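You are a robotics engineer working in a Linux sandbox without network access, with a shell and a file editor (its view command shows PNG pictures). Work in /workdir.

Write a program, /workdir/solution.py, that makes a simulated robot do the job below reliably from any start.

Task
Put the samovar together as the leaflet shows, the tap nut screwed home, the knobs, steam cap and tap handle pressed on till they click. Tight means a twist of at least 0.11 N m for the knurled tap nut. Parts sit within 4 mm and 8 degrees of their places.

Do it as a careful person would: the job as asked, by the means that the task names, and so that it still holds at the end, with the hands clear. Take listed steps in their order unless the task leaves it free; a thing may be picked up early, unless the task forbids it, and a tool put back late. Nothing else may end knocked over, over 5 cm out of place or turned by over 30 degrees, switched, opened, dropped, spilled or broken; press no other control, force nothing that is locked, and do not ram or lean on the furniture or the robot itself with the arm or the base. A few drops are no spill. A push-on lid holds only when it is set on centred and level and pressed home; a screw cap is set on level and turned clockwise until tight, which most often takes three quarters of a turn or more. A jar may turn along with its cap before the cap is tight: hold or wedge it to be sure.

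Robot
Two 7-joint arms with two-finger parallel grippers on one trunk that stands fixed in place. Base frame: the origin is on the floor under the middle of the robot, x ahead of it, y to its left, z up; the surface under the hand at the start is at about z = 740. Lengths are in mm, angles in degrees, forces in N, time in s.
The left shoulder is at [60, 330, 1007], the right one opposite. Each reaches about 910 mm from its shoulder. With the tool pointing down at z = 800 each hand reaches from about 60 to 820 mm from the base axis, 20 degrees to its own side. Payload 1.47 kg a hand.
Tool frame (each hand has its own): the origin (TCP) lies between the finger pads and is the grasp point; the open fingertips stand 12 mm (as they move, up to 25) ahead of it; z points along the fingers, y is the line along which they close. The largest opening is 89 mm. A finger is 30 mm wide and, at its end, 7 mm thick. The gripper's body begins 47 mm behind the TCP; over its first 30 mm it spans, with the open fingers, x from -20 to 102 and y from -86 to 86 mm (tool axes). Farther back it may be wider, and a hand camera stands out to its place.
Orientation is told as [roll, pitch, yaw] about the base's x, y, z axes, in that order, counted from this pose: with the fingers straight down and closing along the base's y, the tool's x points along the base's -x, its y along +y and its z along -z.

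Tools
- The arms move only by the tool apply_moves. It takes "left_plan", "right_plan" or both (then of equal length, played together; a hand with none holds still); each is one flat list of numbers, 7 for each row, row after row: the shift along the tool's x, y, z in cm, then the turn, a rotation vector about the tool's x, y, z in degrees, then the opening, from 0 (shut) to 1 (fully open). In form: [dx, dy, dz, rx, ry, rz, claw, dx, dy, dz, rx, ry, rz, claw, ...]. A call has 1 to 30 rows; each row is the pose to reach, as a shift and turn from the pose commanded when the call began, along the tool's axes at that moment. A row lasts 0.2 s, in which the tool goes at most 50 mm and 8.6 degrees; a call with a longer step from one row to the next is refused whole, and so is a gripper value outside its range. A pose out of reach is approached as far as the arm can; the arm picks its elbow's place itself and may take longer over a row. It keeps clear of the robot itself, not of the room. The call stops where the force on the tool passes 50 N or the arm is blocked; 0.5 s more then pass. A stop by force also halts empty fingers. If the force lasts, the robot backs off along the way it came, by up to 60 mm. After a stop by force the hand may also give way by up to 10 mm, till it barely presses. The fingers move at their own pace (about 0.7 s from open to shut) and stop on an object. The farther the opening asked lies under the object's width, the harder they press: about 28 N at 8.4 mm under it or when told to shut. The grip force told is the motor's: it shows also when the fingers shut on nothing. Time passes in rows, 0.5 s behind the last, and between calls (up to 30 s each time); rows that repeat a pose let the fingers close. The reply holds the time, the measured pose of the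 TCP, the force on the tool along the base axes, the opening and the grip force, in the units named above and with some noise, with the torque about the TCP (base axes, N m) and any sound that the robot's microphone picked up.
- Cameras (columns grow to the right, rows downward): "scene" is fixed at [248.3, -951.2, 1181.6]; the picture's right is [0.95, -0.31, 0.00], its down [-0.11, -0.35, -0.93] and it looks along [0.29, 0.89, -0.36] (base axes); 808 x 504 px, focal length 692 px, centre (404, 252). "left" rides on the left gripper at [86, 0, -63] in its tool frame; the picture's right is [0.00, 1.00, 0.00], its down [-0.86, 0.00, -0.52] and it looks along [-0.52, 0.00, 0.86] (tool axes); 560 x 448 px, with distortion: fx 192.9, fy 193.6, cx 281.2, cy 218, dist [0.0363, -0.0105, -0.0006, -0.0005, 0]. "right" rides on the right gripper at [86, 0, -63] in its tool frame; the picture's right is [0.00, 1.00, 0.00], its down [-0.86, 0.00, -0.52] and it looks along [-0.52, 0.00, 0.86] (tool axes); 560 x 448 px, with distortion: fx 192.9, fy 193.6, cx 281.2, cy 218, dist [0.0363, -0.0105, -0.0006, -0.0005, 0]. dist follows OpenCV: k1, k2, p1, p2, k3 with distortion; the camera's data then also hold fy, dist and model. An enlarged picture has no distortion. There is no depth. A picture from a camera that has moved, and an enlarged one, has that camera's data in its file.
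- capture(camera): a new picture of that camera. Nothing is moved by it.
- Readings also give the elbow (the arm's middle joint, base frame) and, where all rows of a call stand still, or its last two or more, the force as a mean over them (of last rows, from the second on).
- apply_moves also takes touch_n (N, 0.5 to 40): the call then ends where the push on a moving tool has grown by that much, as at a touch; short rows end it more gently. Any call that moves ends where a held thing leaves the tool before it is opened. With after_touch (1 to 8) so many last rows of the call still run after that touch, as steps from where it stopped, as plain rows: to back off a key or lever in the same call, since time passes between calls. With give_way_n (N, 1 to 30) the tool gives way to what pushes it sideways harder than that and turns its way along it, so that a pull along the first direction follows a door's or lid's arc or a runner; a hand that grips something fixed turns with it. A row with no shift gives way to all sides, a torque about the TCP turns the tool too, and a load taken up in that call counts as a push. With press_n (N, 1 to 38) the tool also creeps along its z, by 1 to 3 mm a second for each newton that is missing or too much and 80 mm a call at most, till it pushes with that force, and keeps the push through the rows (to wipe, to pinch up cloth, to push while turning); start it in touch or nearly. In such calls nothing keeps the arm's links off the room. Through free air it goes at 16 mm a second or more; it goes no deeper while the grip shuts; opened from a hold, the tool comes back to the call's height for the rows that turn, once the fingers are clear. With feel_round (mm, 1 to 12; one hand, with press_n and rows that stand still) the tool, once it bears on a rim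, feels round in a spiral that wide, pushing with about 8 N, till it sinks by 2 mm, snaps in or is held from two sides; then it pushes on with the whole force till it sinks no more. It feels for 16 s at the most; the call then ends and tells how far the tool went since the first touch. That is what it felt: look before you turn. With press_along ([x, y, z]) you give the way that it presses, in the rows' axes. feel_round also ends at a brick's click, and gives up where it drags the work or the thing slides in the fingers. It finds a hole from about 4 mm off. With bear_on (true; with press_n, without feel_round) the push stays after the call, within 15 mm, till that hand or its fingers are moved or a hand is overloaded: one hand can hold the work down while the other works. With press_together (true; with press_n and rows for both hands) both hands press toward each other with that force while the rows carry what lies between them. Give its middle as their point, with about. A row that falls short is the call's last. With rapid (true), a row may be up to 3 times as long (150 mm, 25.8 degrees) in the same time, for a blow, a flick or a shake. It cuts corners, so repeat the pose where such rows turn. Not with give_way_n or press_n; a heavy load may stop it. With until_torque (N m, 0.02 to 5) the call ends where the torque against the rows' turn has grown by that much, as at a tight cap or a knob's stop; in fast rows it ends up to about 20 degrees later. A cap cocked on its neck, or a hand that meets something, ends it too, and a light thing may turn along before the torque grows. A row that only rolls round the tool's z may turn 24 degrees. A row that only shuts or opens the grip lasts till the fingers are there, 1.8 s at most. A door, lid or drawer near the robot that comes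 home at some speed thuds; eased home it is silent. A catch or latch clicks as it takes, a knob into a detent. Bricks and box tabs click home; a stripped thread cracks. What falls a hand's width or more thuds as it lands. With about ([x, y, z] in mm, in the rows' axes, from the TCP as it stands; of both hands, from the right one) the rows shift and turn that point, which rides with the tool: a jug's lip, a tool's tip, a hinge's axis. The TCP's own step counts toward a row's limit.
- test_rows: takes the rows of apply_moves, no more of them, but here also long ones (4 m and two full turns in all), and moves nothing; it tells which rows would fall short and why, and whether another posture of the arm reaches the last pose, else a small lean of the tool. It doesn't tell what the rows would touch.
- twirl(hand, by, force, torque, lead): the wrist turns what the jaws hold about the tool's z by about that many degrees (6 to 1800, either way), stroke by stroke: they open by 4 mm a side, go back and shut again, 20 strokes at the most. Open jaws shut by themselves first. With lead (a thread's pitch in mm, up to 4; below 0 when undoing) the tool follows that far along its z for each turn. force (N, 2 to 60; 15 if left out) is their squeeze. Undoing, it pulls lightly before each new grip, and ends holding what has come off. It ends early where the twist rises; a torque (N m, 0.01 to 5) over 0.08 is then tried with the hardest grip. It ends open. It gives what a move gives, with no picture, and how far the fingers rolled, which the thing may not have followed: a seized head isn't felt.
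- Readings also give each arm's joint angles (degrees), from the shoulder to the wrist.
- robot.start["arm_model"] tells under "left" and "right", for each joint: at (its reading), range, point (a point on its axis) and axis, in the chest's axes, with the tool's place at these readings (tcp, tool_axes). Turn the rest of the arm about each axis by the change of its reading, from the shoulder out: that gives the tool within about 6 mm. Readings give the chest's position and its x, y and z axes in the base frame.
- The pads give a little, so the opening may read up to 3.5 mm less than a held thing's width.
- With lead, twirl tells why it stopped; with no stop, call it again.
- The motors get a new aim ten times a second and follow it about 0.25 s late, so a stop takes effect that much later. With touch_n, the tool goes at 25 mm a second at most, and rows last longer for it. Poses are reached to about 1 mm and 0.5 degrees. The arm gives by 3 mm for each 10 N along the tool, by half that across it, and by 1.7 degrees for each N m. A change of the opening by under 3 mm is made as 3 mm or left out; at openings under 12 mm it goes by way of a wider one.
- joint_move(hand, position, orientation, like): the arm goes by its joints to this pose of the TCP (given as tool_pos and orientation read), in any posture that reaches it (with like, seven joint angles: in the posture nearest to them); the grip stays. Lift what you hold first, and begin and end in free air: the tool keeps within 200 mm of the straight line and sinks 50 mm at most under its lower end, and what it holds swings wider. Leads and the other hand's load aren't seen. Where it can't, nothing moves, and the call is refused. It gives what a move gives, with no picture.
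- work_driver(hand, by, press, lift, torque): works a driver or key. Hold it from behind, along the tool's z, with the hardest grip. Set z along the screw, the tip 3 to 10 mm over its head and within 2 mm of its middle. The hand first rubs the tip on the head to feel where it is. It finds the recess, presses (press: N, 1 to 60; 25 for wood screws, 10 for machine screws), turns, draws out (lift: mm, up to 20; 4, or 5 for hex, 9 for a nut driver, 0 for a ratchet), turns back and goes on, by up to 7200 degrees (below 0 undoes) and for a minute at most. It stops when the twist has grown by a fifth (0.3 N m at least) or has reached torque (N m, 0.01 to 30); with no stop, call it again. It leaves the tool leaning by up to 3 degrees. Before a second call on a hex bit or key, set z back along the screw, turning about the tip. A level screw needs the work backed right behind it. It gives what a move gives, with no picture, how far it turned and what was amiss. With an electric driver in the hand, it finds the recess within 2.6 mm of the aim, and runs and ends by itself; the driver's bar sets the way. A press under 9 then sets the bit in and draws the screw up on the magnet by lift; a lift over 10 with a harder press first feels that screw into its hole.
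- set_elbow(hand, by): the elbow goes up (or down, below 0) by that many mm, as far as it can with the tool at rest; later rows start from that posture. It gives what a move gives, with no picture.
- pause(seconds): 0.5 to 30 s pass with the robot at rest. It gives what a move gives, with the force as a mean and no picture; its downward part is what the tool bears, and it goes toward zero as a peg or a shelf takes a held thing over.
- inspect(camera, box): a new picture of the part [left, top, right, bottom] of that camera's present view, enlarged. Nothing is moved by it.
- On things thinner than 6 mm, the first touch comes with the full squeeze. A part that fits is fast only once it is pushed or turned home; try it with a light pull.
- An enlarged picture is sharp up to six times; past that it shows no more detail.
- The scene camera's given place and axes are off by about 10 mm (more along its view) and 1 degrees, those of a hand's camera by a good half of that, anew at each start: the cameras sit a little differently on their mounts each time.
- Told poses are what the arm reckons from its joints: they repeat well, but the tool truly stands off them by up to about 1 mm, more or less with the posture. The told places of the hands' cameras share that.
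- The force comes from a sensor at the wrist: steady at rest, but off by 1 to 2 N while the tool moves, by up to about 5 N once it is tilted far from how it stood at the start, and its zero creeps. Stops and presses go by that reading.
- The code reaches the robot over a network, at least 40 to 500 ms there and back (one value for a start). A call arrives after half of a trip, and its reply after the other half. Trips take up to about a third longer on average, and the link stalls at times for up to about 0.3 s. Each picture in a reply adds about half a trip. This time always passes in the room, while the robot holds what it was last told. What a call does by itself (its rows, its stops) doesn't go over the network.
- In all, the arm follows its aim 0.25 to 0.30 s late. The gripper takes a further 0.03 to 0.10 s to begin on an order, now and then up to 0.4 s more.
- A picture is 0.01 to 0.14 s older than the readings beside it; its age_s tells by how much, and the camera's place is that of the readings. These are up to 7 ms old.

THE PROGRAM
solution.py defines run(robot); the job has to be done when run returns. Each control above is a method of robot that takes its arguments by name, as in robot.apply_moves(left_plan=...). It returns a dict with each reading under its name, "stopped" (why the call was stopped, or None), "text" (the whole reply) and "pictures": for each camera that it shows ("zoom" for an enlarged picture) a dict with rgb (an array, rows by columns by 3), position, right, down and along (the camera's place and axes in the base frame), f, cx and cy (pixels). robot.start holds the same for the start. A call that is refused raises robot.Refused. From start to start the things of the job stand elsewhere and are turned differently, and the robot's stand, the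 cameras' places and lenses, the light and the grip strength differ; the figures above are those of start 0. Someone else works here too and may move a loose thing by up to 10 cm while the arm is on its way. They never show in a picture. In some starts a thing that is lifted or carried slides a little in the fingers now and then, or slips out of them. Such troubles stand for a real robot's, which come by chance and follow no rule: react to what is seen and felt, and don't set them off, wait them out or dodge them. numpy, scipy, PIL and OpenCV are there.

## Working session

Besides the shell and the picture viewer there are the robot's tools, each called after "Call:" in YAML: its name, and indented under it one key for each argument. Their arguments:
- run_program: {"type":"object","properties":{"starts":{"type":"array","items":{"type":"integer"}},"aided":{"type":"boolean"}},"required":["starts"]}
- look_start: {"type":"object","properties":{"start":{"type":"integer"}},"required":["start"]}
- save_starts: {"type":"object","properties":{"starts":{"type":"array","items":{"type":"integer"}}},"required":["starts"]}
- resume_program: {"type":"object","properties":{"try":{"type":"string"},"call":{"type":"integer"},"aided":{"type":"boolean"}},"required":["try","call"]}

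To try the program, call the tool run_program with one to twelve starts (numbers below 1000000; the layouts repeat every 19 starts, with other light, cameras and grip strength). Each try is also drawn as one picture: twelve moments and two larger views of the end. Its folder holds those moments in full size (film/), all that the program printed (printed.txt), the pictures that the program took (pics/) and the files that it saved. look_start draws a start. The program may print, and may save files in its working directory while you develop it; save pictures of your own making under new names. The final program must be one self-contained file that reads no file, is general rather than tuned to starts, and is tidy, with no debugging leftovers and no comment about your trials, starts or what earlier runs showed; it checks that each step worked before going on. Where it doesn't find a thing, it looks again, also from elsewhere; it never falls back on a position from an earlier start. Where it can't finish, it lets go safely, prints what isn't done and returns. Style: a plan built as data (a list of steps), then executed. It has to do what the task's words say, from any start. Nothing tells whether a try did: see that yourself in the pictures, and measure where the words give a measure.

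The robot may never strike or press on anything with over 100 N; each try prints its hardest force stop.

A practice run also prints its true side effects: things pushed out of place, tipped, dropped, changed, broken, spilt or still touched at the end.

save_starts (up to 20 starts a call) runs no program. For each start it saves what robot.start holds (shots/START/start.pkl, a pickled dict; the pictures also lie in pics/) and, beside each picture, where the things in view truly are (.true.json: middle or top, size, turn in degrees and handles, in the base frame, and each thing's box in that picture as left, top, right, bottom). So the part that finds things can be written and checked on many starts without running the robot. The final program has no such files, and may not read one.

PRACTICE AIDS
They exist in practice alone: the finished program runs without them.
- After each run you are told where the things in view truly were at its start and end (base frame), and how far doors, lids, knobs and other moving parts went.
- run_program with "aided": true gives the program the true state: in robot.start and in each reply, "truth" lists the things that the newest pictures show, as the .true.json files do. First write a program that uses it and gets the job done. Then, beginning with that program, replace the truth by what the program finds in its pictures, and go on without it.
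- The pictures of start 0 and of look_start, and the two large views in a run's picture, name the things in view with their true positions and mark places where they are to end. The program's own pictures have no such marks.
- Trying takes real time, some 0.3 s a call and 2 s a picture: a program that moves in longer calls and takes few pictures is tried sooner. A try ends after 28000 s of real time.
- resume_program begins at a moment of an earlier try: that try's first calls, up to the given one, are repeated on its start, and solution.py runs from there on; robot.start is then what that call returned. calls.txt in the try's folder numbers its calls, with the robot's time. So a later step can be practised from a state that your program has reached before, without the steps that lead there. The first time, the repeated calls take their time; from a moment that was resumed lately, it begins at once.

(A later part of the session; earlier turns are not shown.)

```bash
cd /workdir && wc -l src/*.py && ls runs | tail -40
```

```text
  277 src/a_geometry.py
   72 src/b_parts.py
  261 src/c_vision.py
  187 src/d_search.py
  199 src/e_hand.py
   83 src/f_plan.py
  275 src/g_bench.py
  214 src/h_grasp.py
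  413 src/i_job.py
 1981 total
016_start43
016_start44
016_start45
016_start49
016_start51
016_start53
016_start54
016_start56
017_start50
017_start57
017_start58
017_start59
017_start60
017_start65
017_start66
017_start67
017_start70
017_start71
017_start74
017_start75
018_start57
018_start61
018_start62
018_start63
018_start64
018_start66
018_start67
018_start68
018_start69
018_start71
018_start72
018_start75
019_start72
019_start76
019_start78
019_start79
019_start83
019_start85
019_start88
019_start93
```

```bash
cd /workdir && cat src/i_job.py
```

```text
# ---------------------------------------------------------------- doing the steps

ATTEMPTS = 12
PLACED_MM, PLACED_DEGREES = 3.4, 6.5
PECKS = (0.7, 1.6, 2.8)
THREAD_PITCH, STROKE, MOST_STROKES, TIGHT = 2.0, 100, 22, 0.16
CLICK_FORCE = 42.0


class Assembly:
    def __init__(self, robot):
        self.bench = Bench(robot)
        self.troubles = (Trouble, robot.Refused)

    def persist(self, action, *arguments):
        """Do the action; after a trouble, get clear and begin it anew."""
        for attempt in range(ATTEMPTS):
            try:
                if attempt:
                    self.get_clear()
                return action(*arguments)
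            except self.troubles as trouble:
                reason = str(trouble)
                print(f"Trouble: {reason}")
        raise Trouble(reason)

    def get_clear(self):
        """Lift the working hand, put by what it holds, and see whether the samovar has moved."""
        bench = self.bench
        for hand in bench.hands:
            start = hand.tool
            if hand not in bench.parked and (hand.creep(20.0, 6.0) or hand.caught):
                hand.move(start, touch_n=8.0, pace=0.1, rest=0)
                if hand.held:
                    hand.held.astray, hand.held = True, None
                hand.open_to(hand.width + 15)
                hand.play([hand.tool] * 6, give_way_n=3.0)
                hand.creep(60.0, 6.0)
            if hand.cramped:
                bench.unwind(hand)
            if hand.held:
                self.put_by(hand)
        if bench.body in bench.known():
            bench.find_body()

    def prepare(self):
        bench = self.bench
        for hand in bench.hands:
            self.persist(bench.survey, hand)
        self.persist(bench.find_body)
        for thing in bench.things:
            if thing.frame is None:
                with suppress(Trouble):
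                    bench.look_for(thing)

    def do(self, step):
        thing = self.persist(self.place, step)
        self.bench.forget_mishaps()
        for work in step.then:
            self.persist(getattr(self, work), step, thing)

    def withdraw(self):
        for hand in self.bench.hands:
            with suppress(Trouble):
                if hand.held:
                    self.persist(self.put_by, hand)
                self.persist(self.bench.park, hand)

    # -------- where a part belongs

    def seat_of(self, step):
        return self.bench.seated(step.on).frame @ step.seat

    def aim(self, step, thing, height):
        """The pose at that height over the seat that is nearest to how the part is turned now."""
        goal = max(seatings(thing, self.seat_of(step)), key=lambda frame: (frame * thing.frame)[:3, :3].sum())
        return shifted(like(thing, goal), height * EZ)

    def headroom(self, step, thing):
        """How high over its seat the part has to come in, to be clear of the body's rim as well."""
        bottom = thing.at(self.seat_of(step)).cloud[:, 2].min()
        return max(step.hover, self.bench.body.cloud[:, 2].max() + 10 - bottom)

    def proud(self, step, thing):
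        """How far the part stands above where it should come to rest."""
        return (thing.centre - thing.at(self.aim(step, thing, step.loose)).centre)[2]

    def sits(self, step, thing):
        goal = thing.at(self.aim(step, thing, step.loose))
        return (np.linalg.norm(thing.centre - goal.centre) < PLACED_MM
                and np.linalg.norm(difference(thing.frame, goal.frame)[3:]) < PLACED_DEGREES)

    # -------- from the tray to the seat

    def place(self, step):
        thing = self.part_for(step)
        if not self.sits(step, thing):
            transfer = self.way_for(step, thing)
            hand = transfer.hand
            self.pick(transfer)
            self.bring(step, hand, transfer.goal)
            self.set_in(step, hand)
            self.let_go(hand)
            if not hand.clicks:
                self.check(step, thing, hand)
        thing.frame, thing.seated, thing.astray = self.seat_of(step), True, False
        return thing

    def part_for(self, step):
        """A loose part of the step's kind; one that was lost over its seat may have dropped into it."""
        bench, seat = self.bench, self.seat_of(step)
        loose = [thing for thing in bench.things if thing.name == step.part and not thing.seated]
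        for thing in loose:
            if thing.astray and np.linalg.norm((thing.frame - seat)[:2, 3]) < 40:
                thing.frame = self.aim(step, thing, step.loose)
                bench.study(thing, bench.nearest_hand(thing.centre))
            if thing not in bench.known():
                bench.look_for(thing)
        return min(loose, key=lambda thing: np.linalg.norm(thing.centre - seat[:3, 3]))

    def way_for(self, step, thing):
        """A way to take the part to its seat; first it is stood up, or things are rearranged, if need be."""
        bench, seat, headroom = self.bench, self.seat_of(step), self.headroom(step, thing)
        if lies_wrong(thing, seat) and not bench.study(thing, bench.nearest_hand(thing.centre)):
            bench.look_for(thing)
        for _ in range(6):
            transfer = plan_advance(bench, thing, seat, headroom)
            if transfer is None or transfer.cost > AWKWARD:
                transfer = plan_detour(bench, thing, seat, headroom, transfer) or plan_clearing(bench, thing)
            if transfer is None:
                break
            if transfer.thing is thing and self.sits(step, thing.at(shifted(transfer.goal, step.loose * EZ))):
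                return transfer
            self.pick(transfer)
            self.put_down(transfer.hand, transfer.goal)
        bench.forget_mishaps()
        thing.astray = True
        raise Trouble(f"no hand can take the {thing.name} to its place")

    def pick(self, transfer):
        bench, hand, thing = self.bench, transfer.hand, transfer.thing
        thing.frame, tool = transfer.source, transfer.source @ transfer.grasp
        clear = thing.cloud[:, 2].max() + 14 - lowest(tool, hand_boxes(transfer.opening))
        bench.travel(hand, shifted(tool, clear * EZ), 15.0, transfer.opening)
        seen, doubt = thing.at(thing.frame), 3.0 if tool[2, 2] < -0.9 else 0.7
        spread = [doubt, doubt, 0.05, 0.1, 0.1, 3.0] if thing.lean < 2.5 else [doubt, doubt, 0.3, 1.0, 1.0, 3.0]
        if settle(seen, [hand.look_at(thing.cloud, 14.0)], spread, bench.known(thing), half=2 * doubt) < FOUND:
            thing.astray = True
            raise Trouble(f"the {thing.name} is no longer where it was")
        thing.frame = like(thing, seen.frame)
        tool = thing.frame @ transfer.grasp
        hand.move(shifted(tool, (clear - 8) * EZ), tool, touch_n=8.0, rest=1)
        if hand.tool[2, 3] > tool[2, 3] + 3:
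            bench.bumps.append(carry(hand.tool, [(0, side * (hand.width / 2 + 5), tip_ahead(hand.width))
                                                 for side in (-1, 1)]))
            thing.astray = True
            raise Trouble(f"something is in the fingers' way at the {thing.name}")
        hand.open_to(0)
        hold = inverse(hand.tool) @ thing.frame
        seen = thing.at(hand.tool @ shifted(hold, -carry(hold, thing.shape.centre)[1] * EY))
        view = hand.look_at(seen.cloud)
        least = FAINT if abs(hand.width - transfer.width + 0.5) < 1.5 else GLIMPSED
        if (not 0.6 * transfer.width < hand.width < transfer.width + 2.5
                or settle(seen, [view], spread, bench.known(thing), half=doubt) < least):
            hand.open_to(transfer.opening)
            hand.shunned.append(tool)
            thing.astray = True
            raise Trouble(f"the fingers missed the {thing.name}")
        hand.held, hand.hold, hand.gap = thing, inverse(view.tool) @ like(thing, seen.frame), hand.width
        hand.source = thing.at(thing.frame)
        hand.rise(15)
        if hand.width < transfer.width - 3.5:
            raise Trouble(f"the fingers have a poor hold on the {thing.name}")

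    def follow_slide(self, hand, view):
        """Take note if the view shows that the held part has slid or swung between the pads."""
        thing, others, across = hand.held, self.bench.known(hand.held), view.tool[:3, 1]
        down = unit(across * across[2] - EZ)
        pads = pose(carry(view.tool, (tip_ahead(hand.width) - 8) * EZ), np.c_[np.cross(across, down), across, down])
        still, slid = thing.at(view.tool @ hand.hold), thing.at(view.tool @ hand.hold)
        fit([still], [view], [0.2] * 6, others, reaches=(0.7, 0.4))
        score = settle(slid, [view], [0.5, 0.1, 4.0, 0.2, 4.0, 0.5], others, half=9.0, axes=(down,),
                       turns=[turn(across, angle) for angle in (0, -4, 4, -8, 8, -12, 12)], pivot=pads)
        if (score > max(GLIMPSED, (likeness(still, [view], others) or 1.0) + 0.09)
                and np.linalg.norm(slid.cloud - still.cloud, axis=1).mean() > 1.0):
            hand.hold = inverse(view.tool) @ like(still, slid.frame)
        thing.frame = hand.tool @ hand.hold

    def see_base(self, step, view):
        """Bring the samovar's place up to date by the thing that the part goes on; tells whether it is seen."""
        base = self.bench.seated(step.on)
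        seen, play = base.at(base.frame), {"body": 4, "lid": 8}.get(base.name, 0)
        if settle(seen, [view], [2.0, 2.0, 0.01, 0.01, 0.01, 0.01 + play / 4], self.bench.known(base), half=4.0,
                  turns=yaws(play, 1)) < GLIMPSED:
            return False
        motion = seen.frame @ inverse(base.frame) if base.name == "body" else pose((seen.frame - base.frame)[:3, 3])
        self.bench.move_samovar(motion)
        base.frame = seen.frame
        return True

    def bring(self, step, hand, goal):
        """Carry the held part over the samovar, and once that is seen, down to where the camera sees the seat."""
        bench, thing, base = self.bench, hand.held, self.bench.seated(step.on)
        over = self.aim(step, thing.at(goal), step.hover) @ inverse(hand.hold)
        side = min((-1, 1), key=lambda side: np.linalg.norm(over[:3, 3] + side * over[:3, 1] - hand.shoulder))
        over = shifted(inverse(base.frame) @ over @ pose(side * step.aside * EY), step.slide)
        depth = self.headroom(step, thing) - step.hover
        bench.travel(hand, shifted(base.frame @ over, depth * EZ))
        seen = depth > 0 and bench.see_samovar([hand.look_at(bench.body.cloud)])
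        if seen:
            hand.go(base.frame @ over, touch_n=8.0)
        if seen or depth == 0:
            rim = carry(base.frame, base.shape.lathes[0].corners(20.0))
            seen |= self.see_base(step, hand.look_at(rim) if step.aside else self.look_ahead(step, hand))
        if not seen:
            raise Trouble(f"the place of the {thing.name} is not to be seen")

    def look_ahead(self, step, hand):
        """A view of the held part and of its seat."""
        thing = hand.held
        view = hand.look_at(np.vstack([thing.cloud, thing.at(self.aim(step, thing, 0)).cloud]),
                            40.0 if thing.name == "fire tube" else 8.0)
        self.follow_slide(hand, view)
        return view

    def line_up(self, step, hand):
        """Bring the held part over its seat, looking again after each move."""
        thing = hand.held
        for _ in range(3):
            if np.abs(difference(self.aim(step, thing, step.hover), thing.frame)).max() < 3.0:
                return
            hand.go(self.aim(step, thing, step.hover) @ inverse(hand.hold), pace=0.4)
            view = self.look_ahead(step, hand)
            if not step.aside:
                self.see_base(step, view)

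    def lower(self, step, hand, force, aside, hop=0.0):
        """Lower the held part gently, a little aside and after a hop; tells whether it got down to its seat."""
        thing = hand.held
        tools = [shifted(self.aim(step, thing, step.loose + height), aside) @ inverse(hand.hold)
                 for height in (self.proud(step, thing) + hop, -3.0)]
        hand.move(*[shifted(hand.tool, hop * EZ)] * (hop > 0), *tools, touch_n=force, pace=0.06, rest=0)
        return hand.clicks or self.proud(step, thing) < step.slack

    def set_in(self, step, hand):
        """Lower the held part into its seat; where it catches, try in wider and wider rings round it."""
        thing = hand.held
        for radius in PECKS:
            self.line_up(step, hand)
            if self.lower(step, hand, 3.0, 0.0) or self.lower(step, hand, 8.0, 0.0):
                return
            self.look_ahead(step, hand)
            for angle in (0, 180, 60, 240, 120, 300):
                if self.lower(step, hand, 5.0, radius * turn(EZ, angle)[:, 0], hop=2.5):
                    return
        slide = self.bench.seated(step.on).frame[:3, :3] @ step.slide
        over = self.aim(step, thing, step.hover) @ inverse(hand.hold)
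        hand.go(over, shifted(over, slide), pace=0.3)
        raise Trouble(f"the {thing.name} does not go into its place")

    def let_go(self, hand):
        hand.held = None
        hand.open_to(hand.width + 11)
        hand.rise(30)

    def check(self, step, thing, hand):
        """Look whether the part that was felt to rest in its seat is there; in doubt, from all sides."""
        bench, seat = self.bench, self.aim(step, thing, step.loose)
        thing.frame = seat
        view = hand.look_at(thing.cloud, 12.0)
        if settle(thing, [view], [2, 2, 0.3, 1, 1, 3], bench.known(thing), half=3.0) > FOUND and self.sits(step, thing):
            return
        thing.frame = seat
        bench.find_body()
        thing.frame = seat = self.aim(step, thing, step.loose)
        if not bench.study(thing, hand) and not bench.search_round(thing, thing.centre, 200):
            thing.frame = seat
        if not self.sits(step, thing):
            raise Trouble(f"the {thing.name} does not sit in its place")

    # -------- onto the tray

    def put_down(self, hand, goal):
        bench, thing = self.bench, hand.held
        try:
            bench.travel(hand, shifted(goal, 15 * EZ) @ inverse(hand.hold))
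        except Trouble:
            bench.bumps.append(thing.at(goal).centre + grid(40, 10))
            raise
        self.follow_slide(hand, hand.look_at(thing.cloud))
        hand.creep(bench.floor(thing.centre) - thing.cloud[:, 2].min() - 4.0, 2.5)
        self.let_go(hand)
        if thing.lean < 15:
            thing.frame = restings(thing, np.r_[thing.frame[:2, 3], bench.floor(thing.centre)], 15)[0]
        if not bench.study(thing, hand):
            bench.look_for(thing)

    def put_by(self, hand):
        """Put what the hand holds down where and how it was found, or else near there."""
        bench, thing, source = self.bench, hand.held, hand.source
        spots = [bench.under(source)] * int(source.cloud[:, 2].min() < TABLE_Z + 10)
        for spot in spots + bench.free_spots(thing, source.centre):
            goals = restings(source, spot, 45 * (source.lean < 45))
            cost, goal = best_put(round_goal(bench, thing, goals[0]), hand, inverse(hand.hold), hand.width, goals,
                                  hand.wrist_angle(source.frame @ inverse(hand.hold)), 20.0)
            if cost < np.inf:
                self.put_down(hand, goal)
                return
        bench.forget_mishaps()
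        raise Trouble(f"there is no room to put the {thing.name} down")

    # -------- fastening

    def click(self, step, thing):
        """Press on the part with the shut fingertips, harder and harder, till it is heard to click."""
        bench = self.bench
        if not any(hand.clicks for hand in bench.hands):
            hand, tool = plan_work(bench, thing, thing.shape.height, 0.0)
            bench.travel(hand, shifted(tool, 12 * EZ), opening=0.0)
            rest = hand.force
            if not hand.creep(-22.0, 3.0):
                raise Trouble(f"the {thing.name} is not under the fingertips")
            for _ in range(14):
                push = hand.force - rest
                if hand.clicks or np.linalg.norm(push) > CLICK_FORCE:
                    break
                sink = np.clip((CLICK_FORCE + 2 - np.linalg.norm(push)) * 0.3, 1.0, 5.0)
                if hand.move(shifted(hand.tool, [*(0.15 * push[:2]), -sink]), pace=0.06):
                    break
            hand.rise(50)
        if not any(hand.clicks for hand in bench.hands):
            raise Trouble(f"the {thing.name} has not clicked")
        for hand in bench.hands:
            hand.clicks = 0

    def screw(self, step, thing):
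        """Turn the nut clockwise, stroke by stroke, till the wrist feels that it is tight."""
        bench, width = self.bench, HOLDS[thing.name].width
        hand, tool = plan_work(bench, thing, HOLDS[thing.name].low, width + 10, STROKE)
        grasp = inverse(thing.frame) @ tool

        def at(angle, ahead=0.0):
            return thing.frame @ pose(max(step.loose - thing.sunk - ahead, 0.0) * EZ, turn(EZ, -angle)) @ grasp

        bench.travel(hand, at(0), opening=width + 10)
        for _ in range(MOST_STROKES):
            rest = hand.twist(thing.centre)
            hand.open_to(0)
            if abs(hand.width - width) > 3.0:
                hand.open_to(width + 10)
                raise Trouble(f"the fingers missed the {thing.name}")
            hand.move(*[at(angle, 1.5) for angle in range(5, STROKE + 1, 5)], until_torque=0.09)
            angle = -difference(hand.tool, tool)[5]
            thing.sunk += THREAD_PITCH * angle / 360
            bench.move_samovar(pose((hand.tool - at(angle))[:3, 3] * [1, 1, 0]))
            tight = angle < STROKE - 4 or hand.twist(thing.centre) - rest > 0.06
            hand.open_to(width + 10)
            hand.go(*map(at, np.linspace(angle, 0, int(angle / 7.5) + 2)[1:]))
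            if np.linalg.norm((hand.tool - at(0))[:2, 3]) > 1.2:
                hand.go(at(0))
            if tight and self.tighten(hand, [at(angle) for angle in range(4, 64, 4)], thing.centre):
                hand.rise(45)
                return
        raise Trouble(f"the {thing.name} does not get tight")

    def tighten(self, hand, tools, axis):
        """Turn on in small steps; tells whether the twist held at more than is asked for."""
        start, opening, rest, twists = hand.tool, hand.opening, hand.twist(axis), [0.0]
        hand.open_to(0)
        for tool in tools:
            hand.move(tool)
            twists.append(hand.twist(axis) - rest)
            if min(twists[-2:]) > TIGHT or len(twists) > 3 and max(twists[-3:]) < 0.06:
                break
        hand.open_to(opening)
        if np.mean(twists[-2:]) > TIGHT or len(twists) > len(tools) and np.mean(twists[-8:]) > 0.12:
            return True
        hand.go(start)
        return False

    def straighten(self, step, _):
        """Turn the thing that the part went on back, if the work on it has turned it in its seat."""
        bench, base, hold = self.bench, self.bench.seated(step.on), HOLDS[step.on]
        its_step = next(earlier for earlier in PLAN if earlier.part == step.on)
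        hand = next(hand for hand in bench.hands if hand not in bench.parked)
        for _ in range(3):
            bench.visit(hand, base.centre, 230, np.clip(hand.wrist_angle(hand.tool), -110, 110))
            if not self.see_base(step, hand.look_at(base.cloud)):
                break
            angle = difference(self.seat_of(its_step), base.frame)[5]
            if abs(angle) < PLACED_DEGREES / 2:
                return
            hand, tool = plan_work(bench, base, hold.low + 2, hold.width + 10)
            bench.travel(hand, tool, opening=hold.width + 10)
            hand.open_to(0)
            hand.move(turned(hand.tool, base.centre, turn(EZ, angle)), pace=0.3)
            base.frame = turned(base.frame, base.centre, turn(EZ, angle))
            hand.open_to(hold.width + 10)
            hand.rise(45)
        raise Trouble(f"the {base.name} is not seen to sit straight")


def run(robot):
    assembly, remaining = Assembly(robot), list(PLAN)
    try:
        assembly.prepare()
        while remaining:
            assembly.do(remaining[0])
            remaining.pop(0)
        print("The samovar is put together.")
    except Trouble as trouble:
        print(f"Given up: {trouble}.  Not done: {', '.join(step.part for step in remaining)}.")
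    assembly.withdraw()
```

```bash
cd /workdir && cat src/g_bench.py
```

```text
# ---------------------------------------------------------------- the bench: what is where

FAINT, GLIMPSED, FOUND, CONFIRMED, CERTAIN = 0.18, 0.33, 0.42, 0.5, 0.8
LARGE_PARTS = ("lid", "teapot", "fire tube", "crown")
SURVEY = ((130, 0, 340, 90), (50, 25, 320, -110), (-40, 20, 320, 110), (-125, 12, 320, -110))
WOOD = np.array([195.0, 152.0, 113.0])
LEAFLET_SLOPE, LEAFLET_DEPTH = 1.9, 140.0


class Bench:
    """What the robot knows of the table, and how its hands get about over it."""

    def __init__(self, robot):
        self.hands = [Hand(robot, "left"), Hand(robot, "right")]
        names = sorted(["body"] + [step.part for step in PLAN], key=lambda name: -SHAPES[name].radius)
        self.things = [Thing(name, SHAPES[name], seated=name == "body") for name in names]
        self.body = self.things[0]
        self.fittings = Thing("fittings", FITTINGS)
        self.trays = []
        self.fixtures = [rod(hand.shoulder - 280 * EZ, hand.shoulder + 60 * EZ, 75, PALE).skin(15.0)[0]
                         for hand in self.hands]
        self.bumps = []
        self.parked = set()

    def known(self, *but):
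        return [thing for thing in (*self.things, self.fittings)
                if thing.frame is not None and not thing.astray and thing not in but]

    def seated(self, name):
        return next(thing for thing in self.things if thing.seated and thing.name == name)

    def forget_mishaps(self):
        self.bumps.clear()
        for hand in self.hands:
            hand.shunned.clear()

    def move_samovar(self, motion):
        for thing in self.things:
            if thing.seated:
                thing.frame = motion @ thing.frame

    def floor(self, points):
        return TABLE_Z + TRAY_FLOOR * np.any([beyond_tray(tray, points) < 0 for tray in self.trays], axis=0)

    def under(self, thing):
        return np.r_[thing.centre[:2], self.floor(thing.centre)]

    def ground(self, thing):
        """Put a loose thing that was seen about at the height of the tray or table right on it."""
        lies, axis = HOLDS[thing.name].lies if thing.name in HOLDS else 0.0, thing.frame[:3, 2]
        if thing.lean < 2.5:
            thing.frame = turned(thing.frame, thing.centre, swing(axis, EZ))
        elif abs(thing.lean - lies) < 2.5:
            thing.frame = pose(thing.centre, turn(EZ, heading(axis) + 90) @ turn(EX, lies)) @ pose(-thing.shape.centre)
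        height = (thing.cloud[:, 2] - self.floor(thing.centre)).min()
        if -3.5 < height < (2.0 if round(thing.lean) in (0, lies) else 0.0):
            thing.frame = shifted(thing.frame, -height * EZ)

    def cloud(self, *but):
        return np.vstack(self.fixtures + self.bumps + [thing.cloud for thing in self.known(*but)])

    def free_spots(self, thing, near):
        """Places with room for the thing, on the trays or on the table between them; best first."""
        spots = np.vstack([carry(tray, grid(110, 22)) for tray in (*self.trays, np.mean(self.trays, axis=0))])
        spots[:, 2] = self.floor(spots)
        room = KDTree(self.cloud(thing)[:, :2]).query(spots[:, :2])[0]
        need = max(38.0, np.linalg.norm((thing.cloud - thing.centre)[:, :2], axis=1).max() + 10)
        chosen = []
        for k in np.argsort(np.linalg.norm((spots - near)[:, :2], axis=1) / 8 - np.minimum(room, need + 15)):
            if room[k] > need and all(np.linalg.norm(spots[k] - spot) > 60 for spot in chosen):
                chosen.append(spots[k])
        return chosen

    def nearest_hand(self, point):
        return min(self.hands, key=lambda hand: np.linalg.norm(hand.shoulder - point) + 60 * (hand in self.parked))

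    def travel(self, hand, goal, margin=10.0, opening=FULL_OPENING):
        """Take the hand to the goal, once the other hand is out of the way."""
        for other in self.hands:
            if other is not hand:
                self.park(other)
        if hand.wound_up and not hand.held:
            self.unwind(hand)
        self.parked.discard(hand)
        self.cross(hand, goal, margin, opening)

    def cross(self, hand, goal, margin, opening=FULL_OPENING):
        """Go up, over all that stands or may have been put near the way, and feel the way down.

        Empty fingers go to the opening on the way.
        """
        if hand.caught:
            raise Trouble(f"the {hand.side} hand is caught")
        widths = [hand.width] if hand.held else np.linspace(hand.width, opening, 3)
        boxes, cloud = np.vstack([hand_boxes(width) for width in widths]), self.cloud(hand.held)
        load = (carry(hand.hold, hand.held.shape.cloud) if hand.held
                else np.vstack([corners for width in widths for corners in hand_boxes(width)[:2]]))
        boxes = np.vstack([boxes, [[load.min(0), load.max(0)]]])
        tops = [(thing.centre, 170, thing.cloud[:, 2].max()) for thing in self.known(hand.held) if not thing.seated]
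        if self.body in self.known() and np.linalg.norm((goal - hand.tool)[:2, 3]) > 130:
            tops.append((self.body.centre, 250, self.body.cloud[:, 2].max()))
        way, heights = hand.way_to(goal), []
        for tool in way:
            top = max([TABLE_Z + TRAY_RIM_Z] + [z for at, near, z in tops if np.linalg.norm((at - tool[:3, 3])[:2]) < near])
            lift = needed_lift(tool, boxes, cloud, margin, top + margin - lowest(tool, boxes))
            heights.append(max(tool[2, 3] + lift, hand.least_height(tool)))
        heights = np.max([heights, [*heights[1:], goal[2, 3]], [way[0][2, 3], *heights[:-1]]], axis=0)
        if not hand.held:
            heights = np.maximum(heights, [tool[2, 3] for tool in way])
        heights = np.minimum(np.maximum.accumulate(heights), np.maximum.accumulate(heights[::-1])[::-1])
        raised = [shifted(tool, (height - tool[2, 3]) * EZ) for tool, height in zip(way, heights)]
        if heights[0] > way[0][2, 3] + 1:
            hand.go(raised[0], near=40.0, rest=0)
        if not hand.held:
            hand.opening = opening
        hand.go(*raised[1:], near=40.0 if heights[-1] > goal[2, 3] + 1 else margin - 7)
        if heights[-1] > goal[2, 3] + 1:
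            hand.go(goal, near=margin - 7, touch_n=8.0)

    def park(self, hand):
        if hand not in self.parked:
            wrist = np.clip(hand.wrist_angle(hand.tool), -120, 120)
            rotation = turn(EZ, hand.sign * 30 + 180 - wrist) @ FINGERS_DOWN
            self.cross(hand, pose(hand.shoulder + [270, hand.sign * 155, 70], rotation), 25.0)
            self.parked.add(hand)

    def unwind(self, hand):
        with suppress(Trouble):
            self.park(hand)
        with suppress(hand.robot.Refused):
            hand.unwind()

    def visit(self, hand, point, *how):
        """Take the camera to a viewpoint of that point, or as near over it as there is room."""
        tool = hand.viewpoint(point, *how)
        lift = needed_lift(tool, hand_boxes(FULL_OPENING), self.cloud(hand.held), 24.0, 0.0)
        self.travel(hand, shifted(tool, lift * EZ), 24.0)

    def round_trip(self, hand, point, distance):
        """Visit three viewpoints round the point, yielding at each."""
        for wrist in np.array([110, 0, -110]) * (1 if hand.wrist_angle(hand.tool) > 0 else -1):
            self.visit(hand, point, distance, wrist)
            yield

    def find_tray(self, hand):
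        for ahead, aside in ((390, -30), (500, -30), (300, 60)):
            near = np.r_[hand.shoulder[:2] + [ahead, hand.sign * aside], TABLE_Z]
            self.visit(hand, near, 420, hand.sign * 135)
            view = View(hand.picture((0, 0, 560, 448)), hand.mount, hand.width)
            table = view.colours(near + grid(280, 10) + [90, -50 * hand.sign, 0])
            wood = table[np.argsort(table[:, 2] / table[:, 0])][len(table) // 8:len(table) // 2]
            hand.mount.balance = WOOD / np.median(wood, axis=0)
            middle, _ = tray_region(view, near)
            if middle is not None:
                return np.r_[middle, TABLE_Z]
        raise Trouble(f"no tray is to be seen on the {hand.side}")

    def survey(self, hand):
        """Look at this hand's tray from all round; find its camera's true place, and the things."""
        middle, views = self.find_tray(hand), []
        for wrist, pitch, distance, aside in SURVEY:
            self.visit(hand, middle, distance, hand.sign * wrist, pitch, hand.sign * aside)
            views.append(hand.look_round())
        tray = fit_tray(views, middle[:2])
        if tray is None:
            raise Trouble(f"the tray on the {hand.side} could not be measured")
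        self.trays.append(tray)
        ground = carry(tray, grid(200, 4))
        beyond = beyond_tray(tray, ground)
        self.fixtures.append(ground[np.abs(beyond + 3) < 3] + TRAY_RIM_Z * EZ)
        hand.mount.balance = WOOD / np.median(np.vstack([view.colours(ground[beyond > 10]) for view in views]), axis=0)
        if hand.sign < 0:
            self.fittings.frame = tray @ pose(FITTINGS_AT)
            self.find_leaflet(tray, views)
        parts = [thing for thing in self.things[1:] if (thing.name in LARGE_PARTS) == (hand.sign > 0)]
        standing = [thing for thing in parts
                    if not HOLDS[thing.name].lies and self.locate(thing, views, tray[:3, 3], 240, usual=True)]
        for thing in standing:
            thing.frame[2, 3] = self.floor(thing.centre)
        fit(standing, views, [3, 3, 0.1, 0.1, 0.1, 3], self.known(), reaches=(2.5, 1.5, 1, 1), mount=hand.mount)
        for thing in parts:
            if thing in standing or self.locate(thing, views, tray[:3, 3], 240, usual=True):
                self.ground(thing)

    def find_leaflet(self, tray, views):
        """Keep clear of the leaflet, which leans away from the pale edge beyond the tray."""
        ground = carry(tray, grid(360, 6) + [525, 0, 0])
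        seen = np.array([view.sees(ground, ()) for view in views])
        pale = np.array([view.colour_distance(ground, PALE) == 0 for view in views])
        paper = ((pale | ~seen).all(0) & seen.any(0)).reshape(121, 121).astype(np.uint8)
        count, patches, sizes, _ = cv2.connectedComponentsWithStats(paper)
        for k in range(1, count):
            rows, columns = np.nonzero(patches == k)
            if sizes[k, cv2.CC_STAT_AREA] > 60 and np.abs(columns[rows < 50] - 60).min(initial=60) < 25:
                depth = 6.0 * np.maximum.accumulate(patches == k).cumsum(0).ravel()
                self.fixtures.append((ground + np.outer(depth, LEAFLET_SLOPE * EZ))[(depth > 0) & (depth < LEAFLET_DEPTH)])

    def locate(self, thing, views, middle, half, usual):
        """Search the views for the thing, lying the usual way or any way; tells whether it is found."""
        tilts = [turn(EX, HOLDS[thing.name].lies if thing.name in HOLDS else 0)] if usual else resting_ways(thing.shape)
        others = [other for other in self.known(thing) if not (thing.seated and other.seated)]
        found = search(thing, views, tilts, middle, half, self.floor, others)
        if found and found[0][0] > FOUND:
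            thing.frame, thing.astray = found[0][1], False
            return True
        return False

    def samovar(self):
        """The body and all that sits on it, as one thing."""
        if self.body.frame is None:
            return self.body
        lathes = [lathe.moved(inverse(self.body.frame) @ thing.frame)
                  for thing in self.things if thing.seated for lathe in thing.shape.lathes]
        return Thing("body", Shape(*lathes), self.body.frame, seated=True)

    def see_samovar(self, views):
        """Bring the samovar's place up to date; tells whether the views show it about where it was."""
        samovar = self.samovar()
        loose = [thing for thing in self.known() if not thing.seated]
        if settle(samovar, views, [2, 2, 0.01, 0.01, 0.01, 1], loose, half=6.0, turns=yaws(4, 1)) < GLIMPSED:
            return False
        self.move_samovar(samovar.frame @ inverse(self.body.frame))
        return True

    def find_body(self):
        """Find the samovar between the trays, and measure it and its lid's turn in views that hold all of it."""
        samovar, views = self.samovar(), []
        between = np.mean([tray[:3, 3] for tray in self.trays], axis=0) + 60 * EX
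        middle = between if samovar.frame is None else samovar.frame[:3, 3]
        hand = self.nearest_hand(middle)
        for _ in self.round_trip(hand, middle + samovar.shape.centre, 330):
            views.append(hand.look_round())
            if len(views) > 1 and self.locate(samovar, views, middle, 160, usual=True):
                self.ground(samovar)
                self.move_samovar(samovar.frame @ inverse(self.body.frame))
                for lid in (thing for thing in self.things if thing.seated and thing.name == "lid"):
                    settle(lid, views, [1, 1, 0.01, 0.01, 0.01, 3], self.known(lid), half=1.0, turns=yaws(40, 2))
                return
        raise Trouble("the samovar's body is not to be seen")

    def study(self, thing, hand):
        """Look at the thing closely from three sides; tells whether it is there, as thought or toppled."""
        views = [hand.look_at(thing.cloud, 14.0)
                 for _ in self.round_trip(hand, thing.centre, 140 + thing.shape.radius)]
        seen, others = thing.at(thing.frame), self.known(thing)
        turns = [turn(axis, angle) for axis in (EX, EY, EZ) for angle in (-14, -7, 7, 14)]
        score = settle(seen, views, ANY_WAY, others, half=5.0, turns=[np.eye(3), *turns])
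        for tilt in resting_ways(thing.shape) if score < CERTAIN else ():
            for rival, frame in search(thing, views, [tilt], thing.centre, 20, self.floor, others):
                if rival > score:
                    score, seen.frame = rival, frame
        if score < CONFIRMED:
            return False
        thing.frame, thing.astray = seen.frame, False
        self.ground(thing)
        return True

    def search_round(self, thing, middle, half):
        """Look round a place from three sides; tells whether the thing is found there."""
        middle = np.r_[middle[:2], TABLE_Z]
        hand = self.nearest_hand(middle)
        views = [hand.look_round() for _ in self.round_trip(hand, middle, half + 120)]
        return any(self.locate(thing, views, middle, half, usual) and self.study(thing, hand) for usual in (True, False))

    def look_for(self, thing):
        """Search for a thing that is not where it was: near there first, then over the trays and between."""
        places = [(tray[:3, 3], 240) for tray in self.trays[::1 if thing.name in LARGE_PARTS else -1]]
        places.insert(1, ((places[0][0] + places[1][0]) / 2, 240))
        if thing.frame is not None:
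            places.insert(0, (thing.centre, 160))
        if not any(self.search_round(thing, middle, half) for middle, half in places):
            thing.frame, thing.astray = None, False
            raise Trouble(f"the {thing.name} is not to be seen")
```

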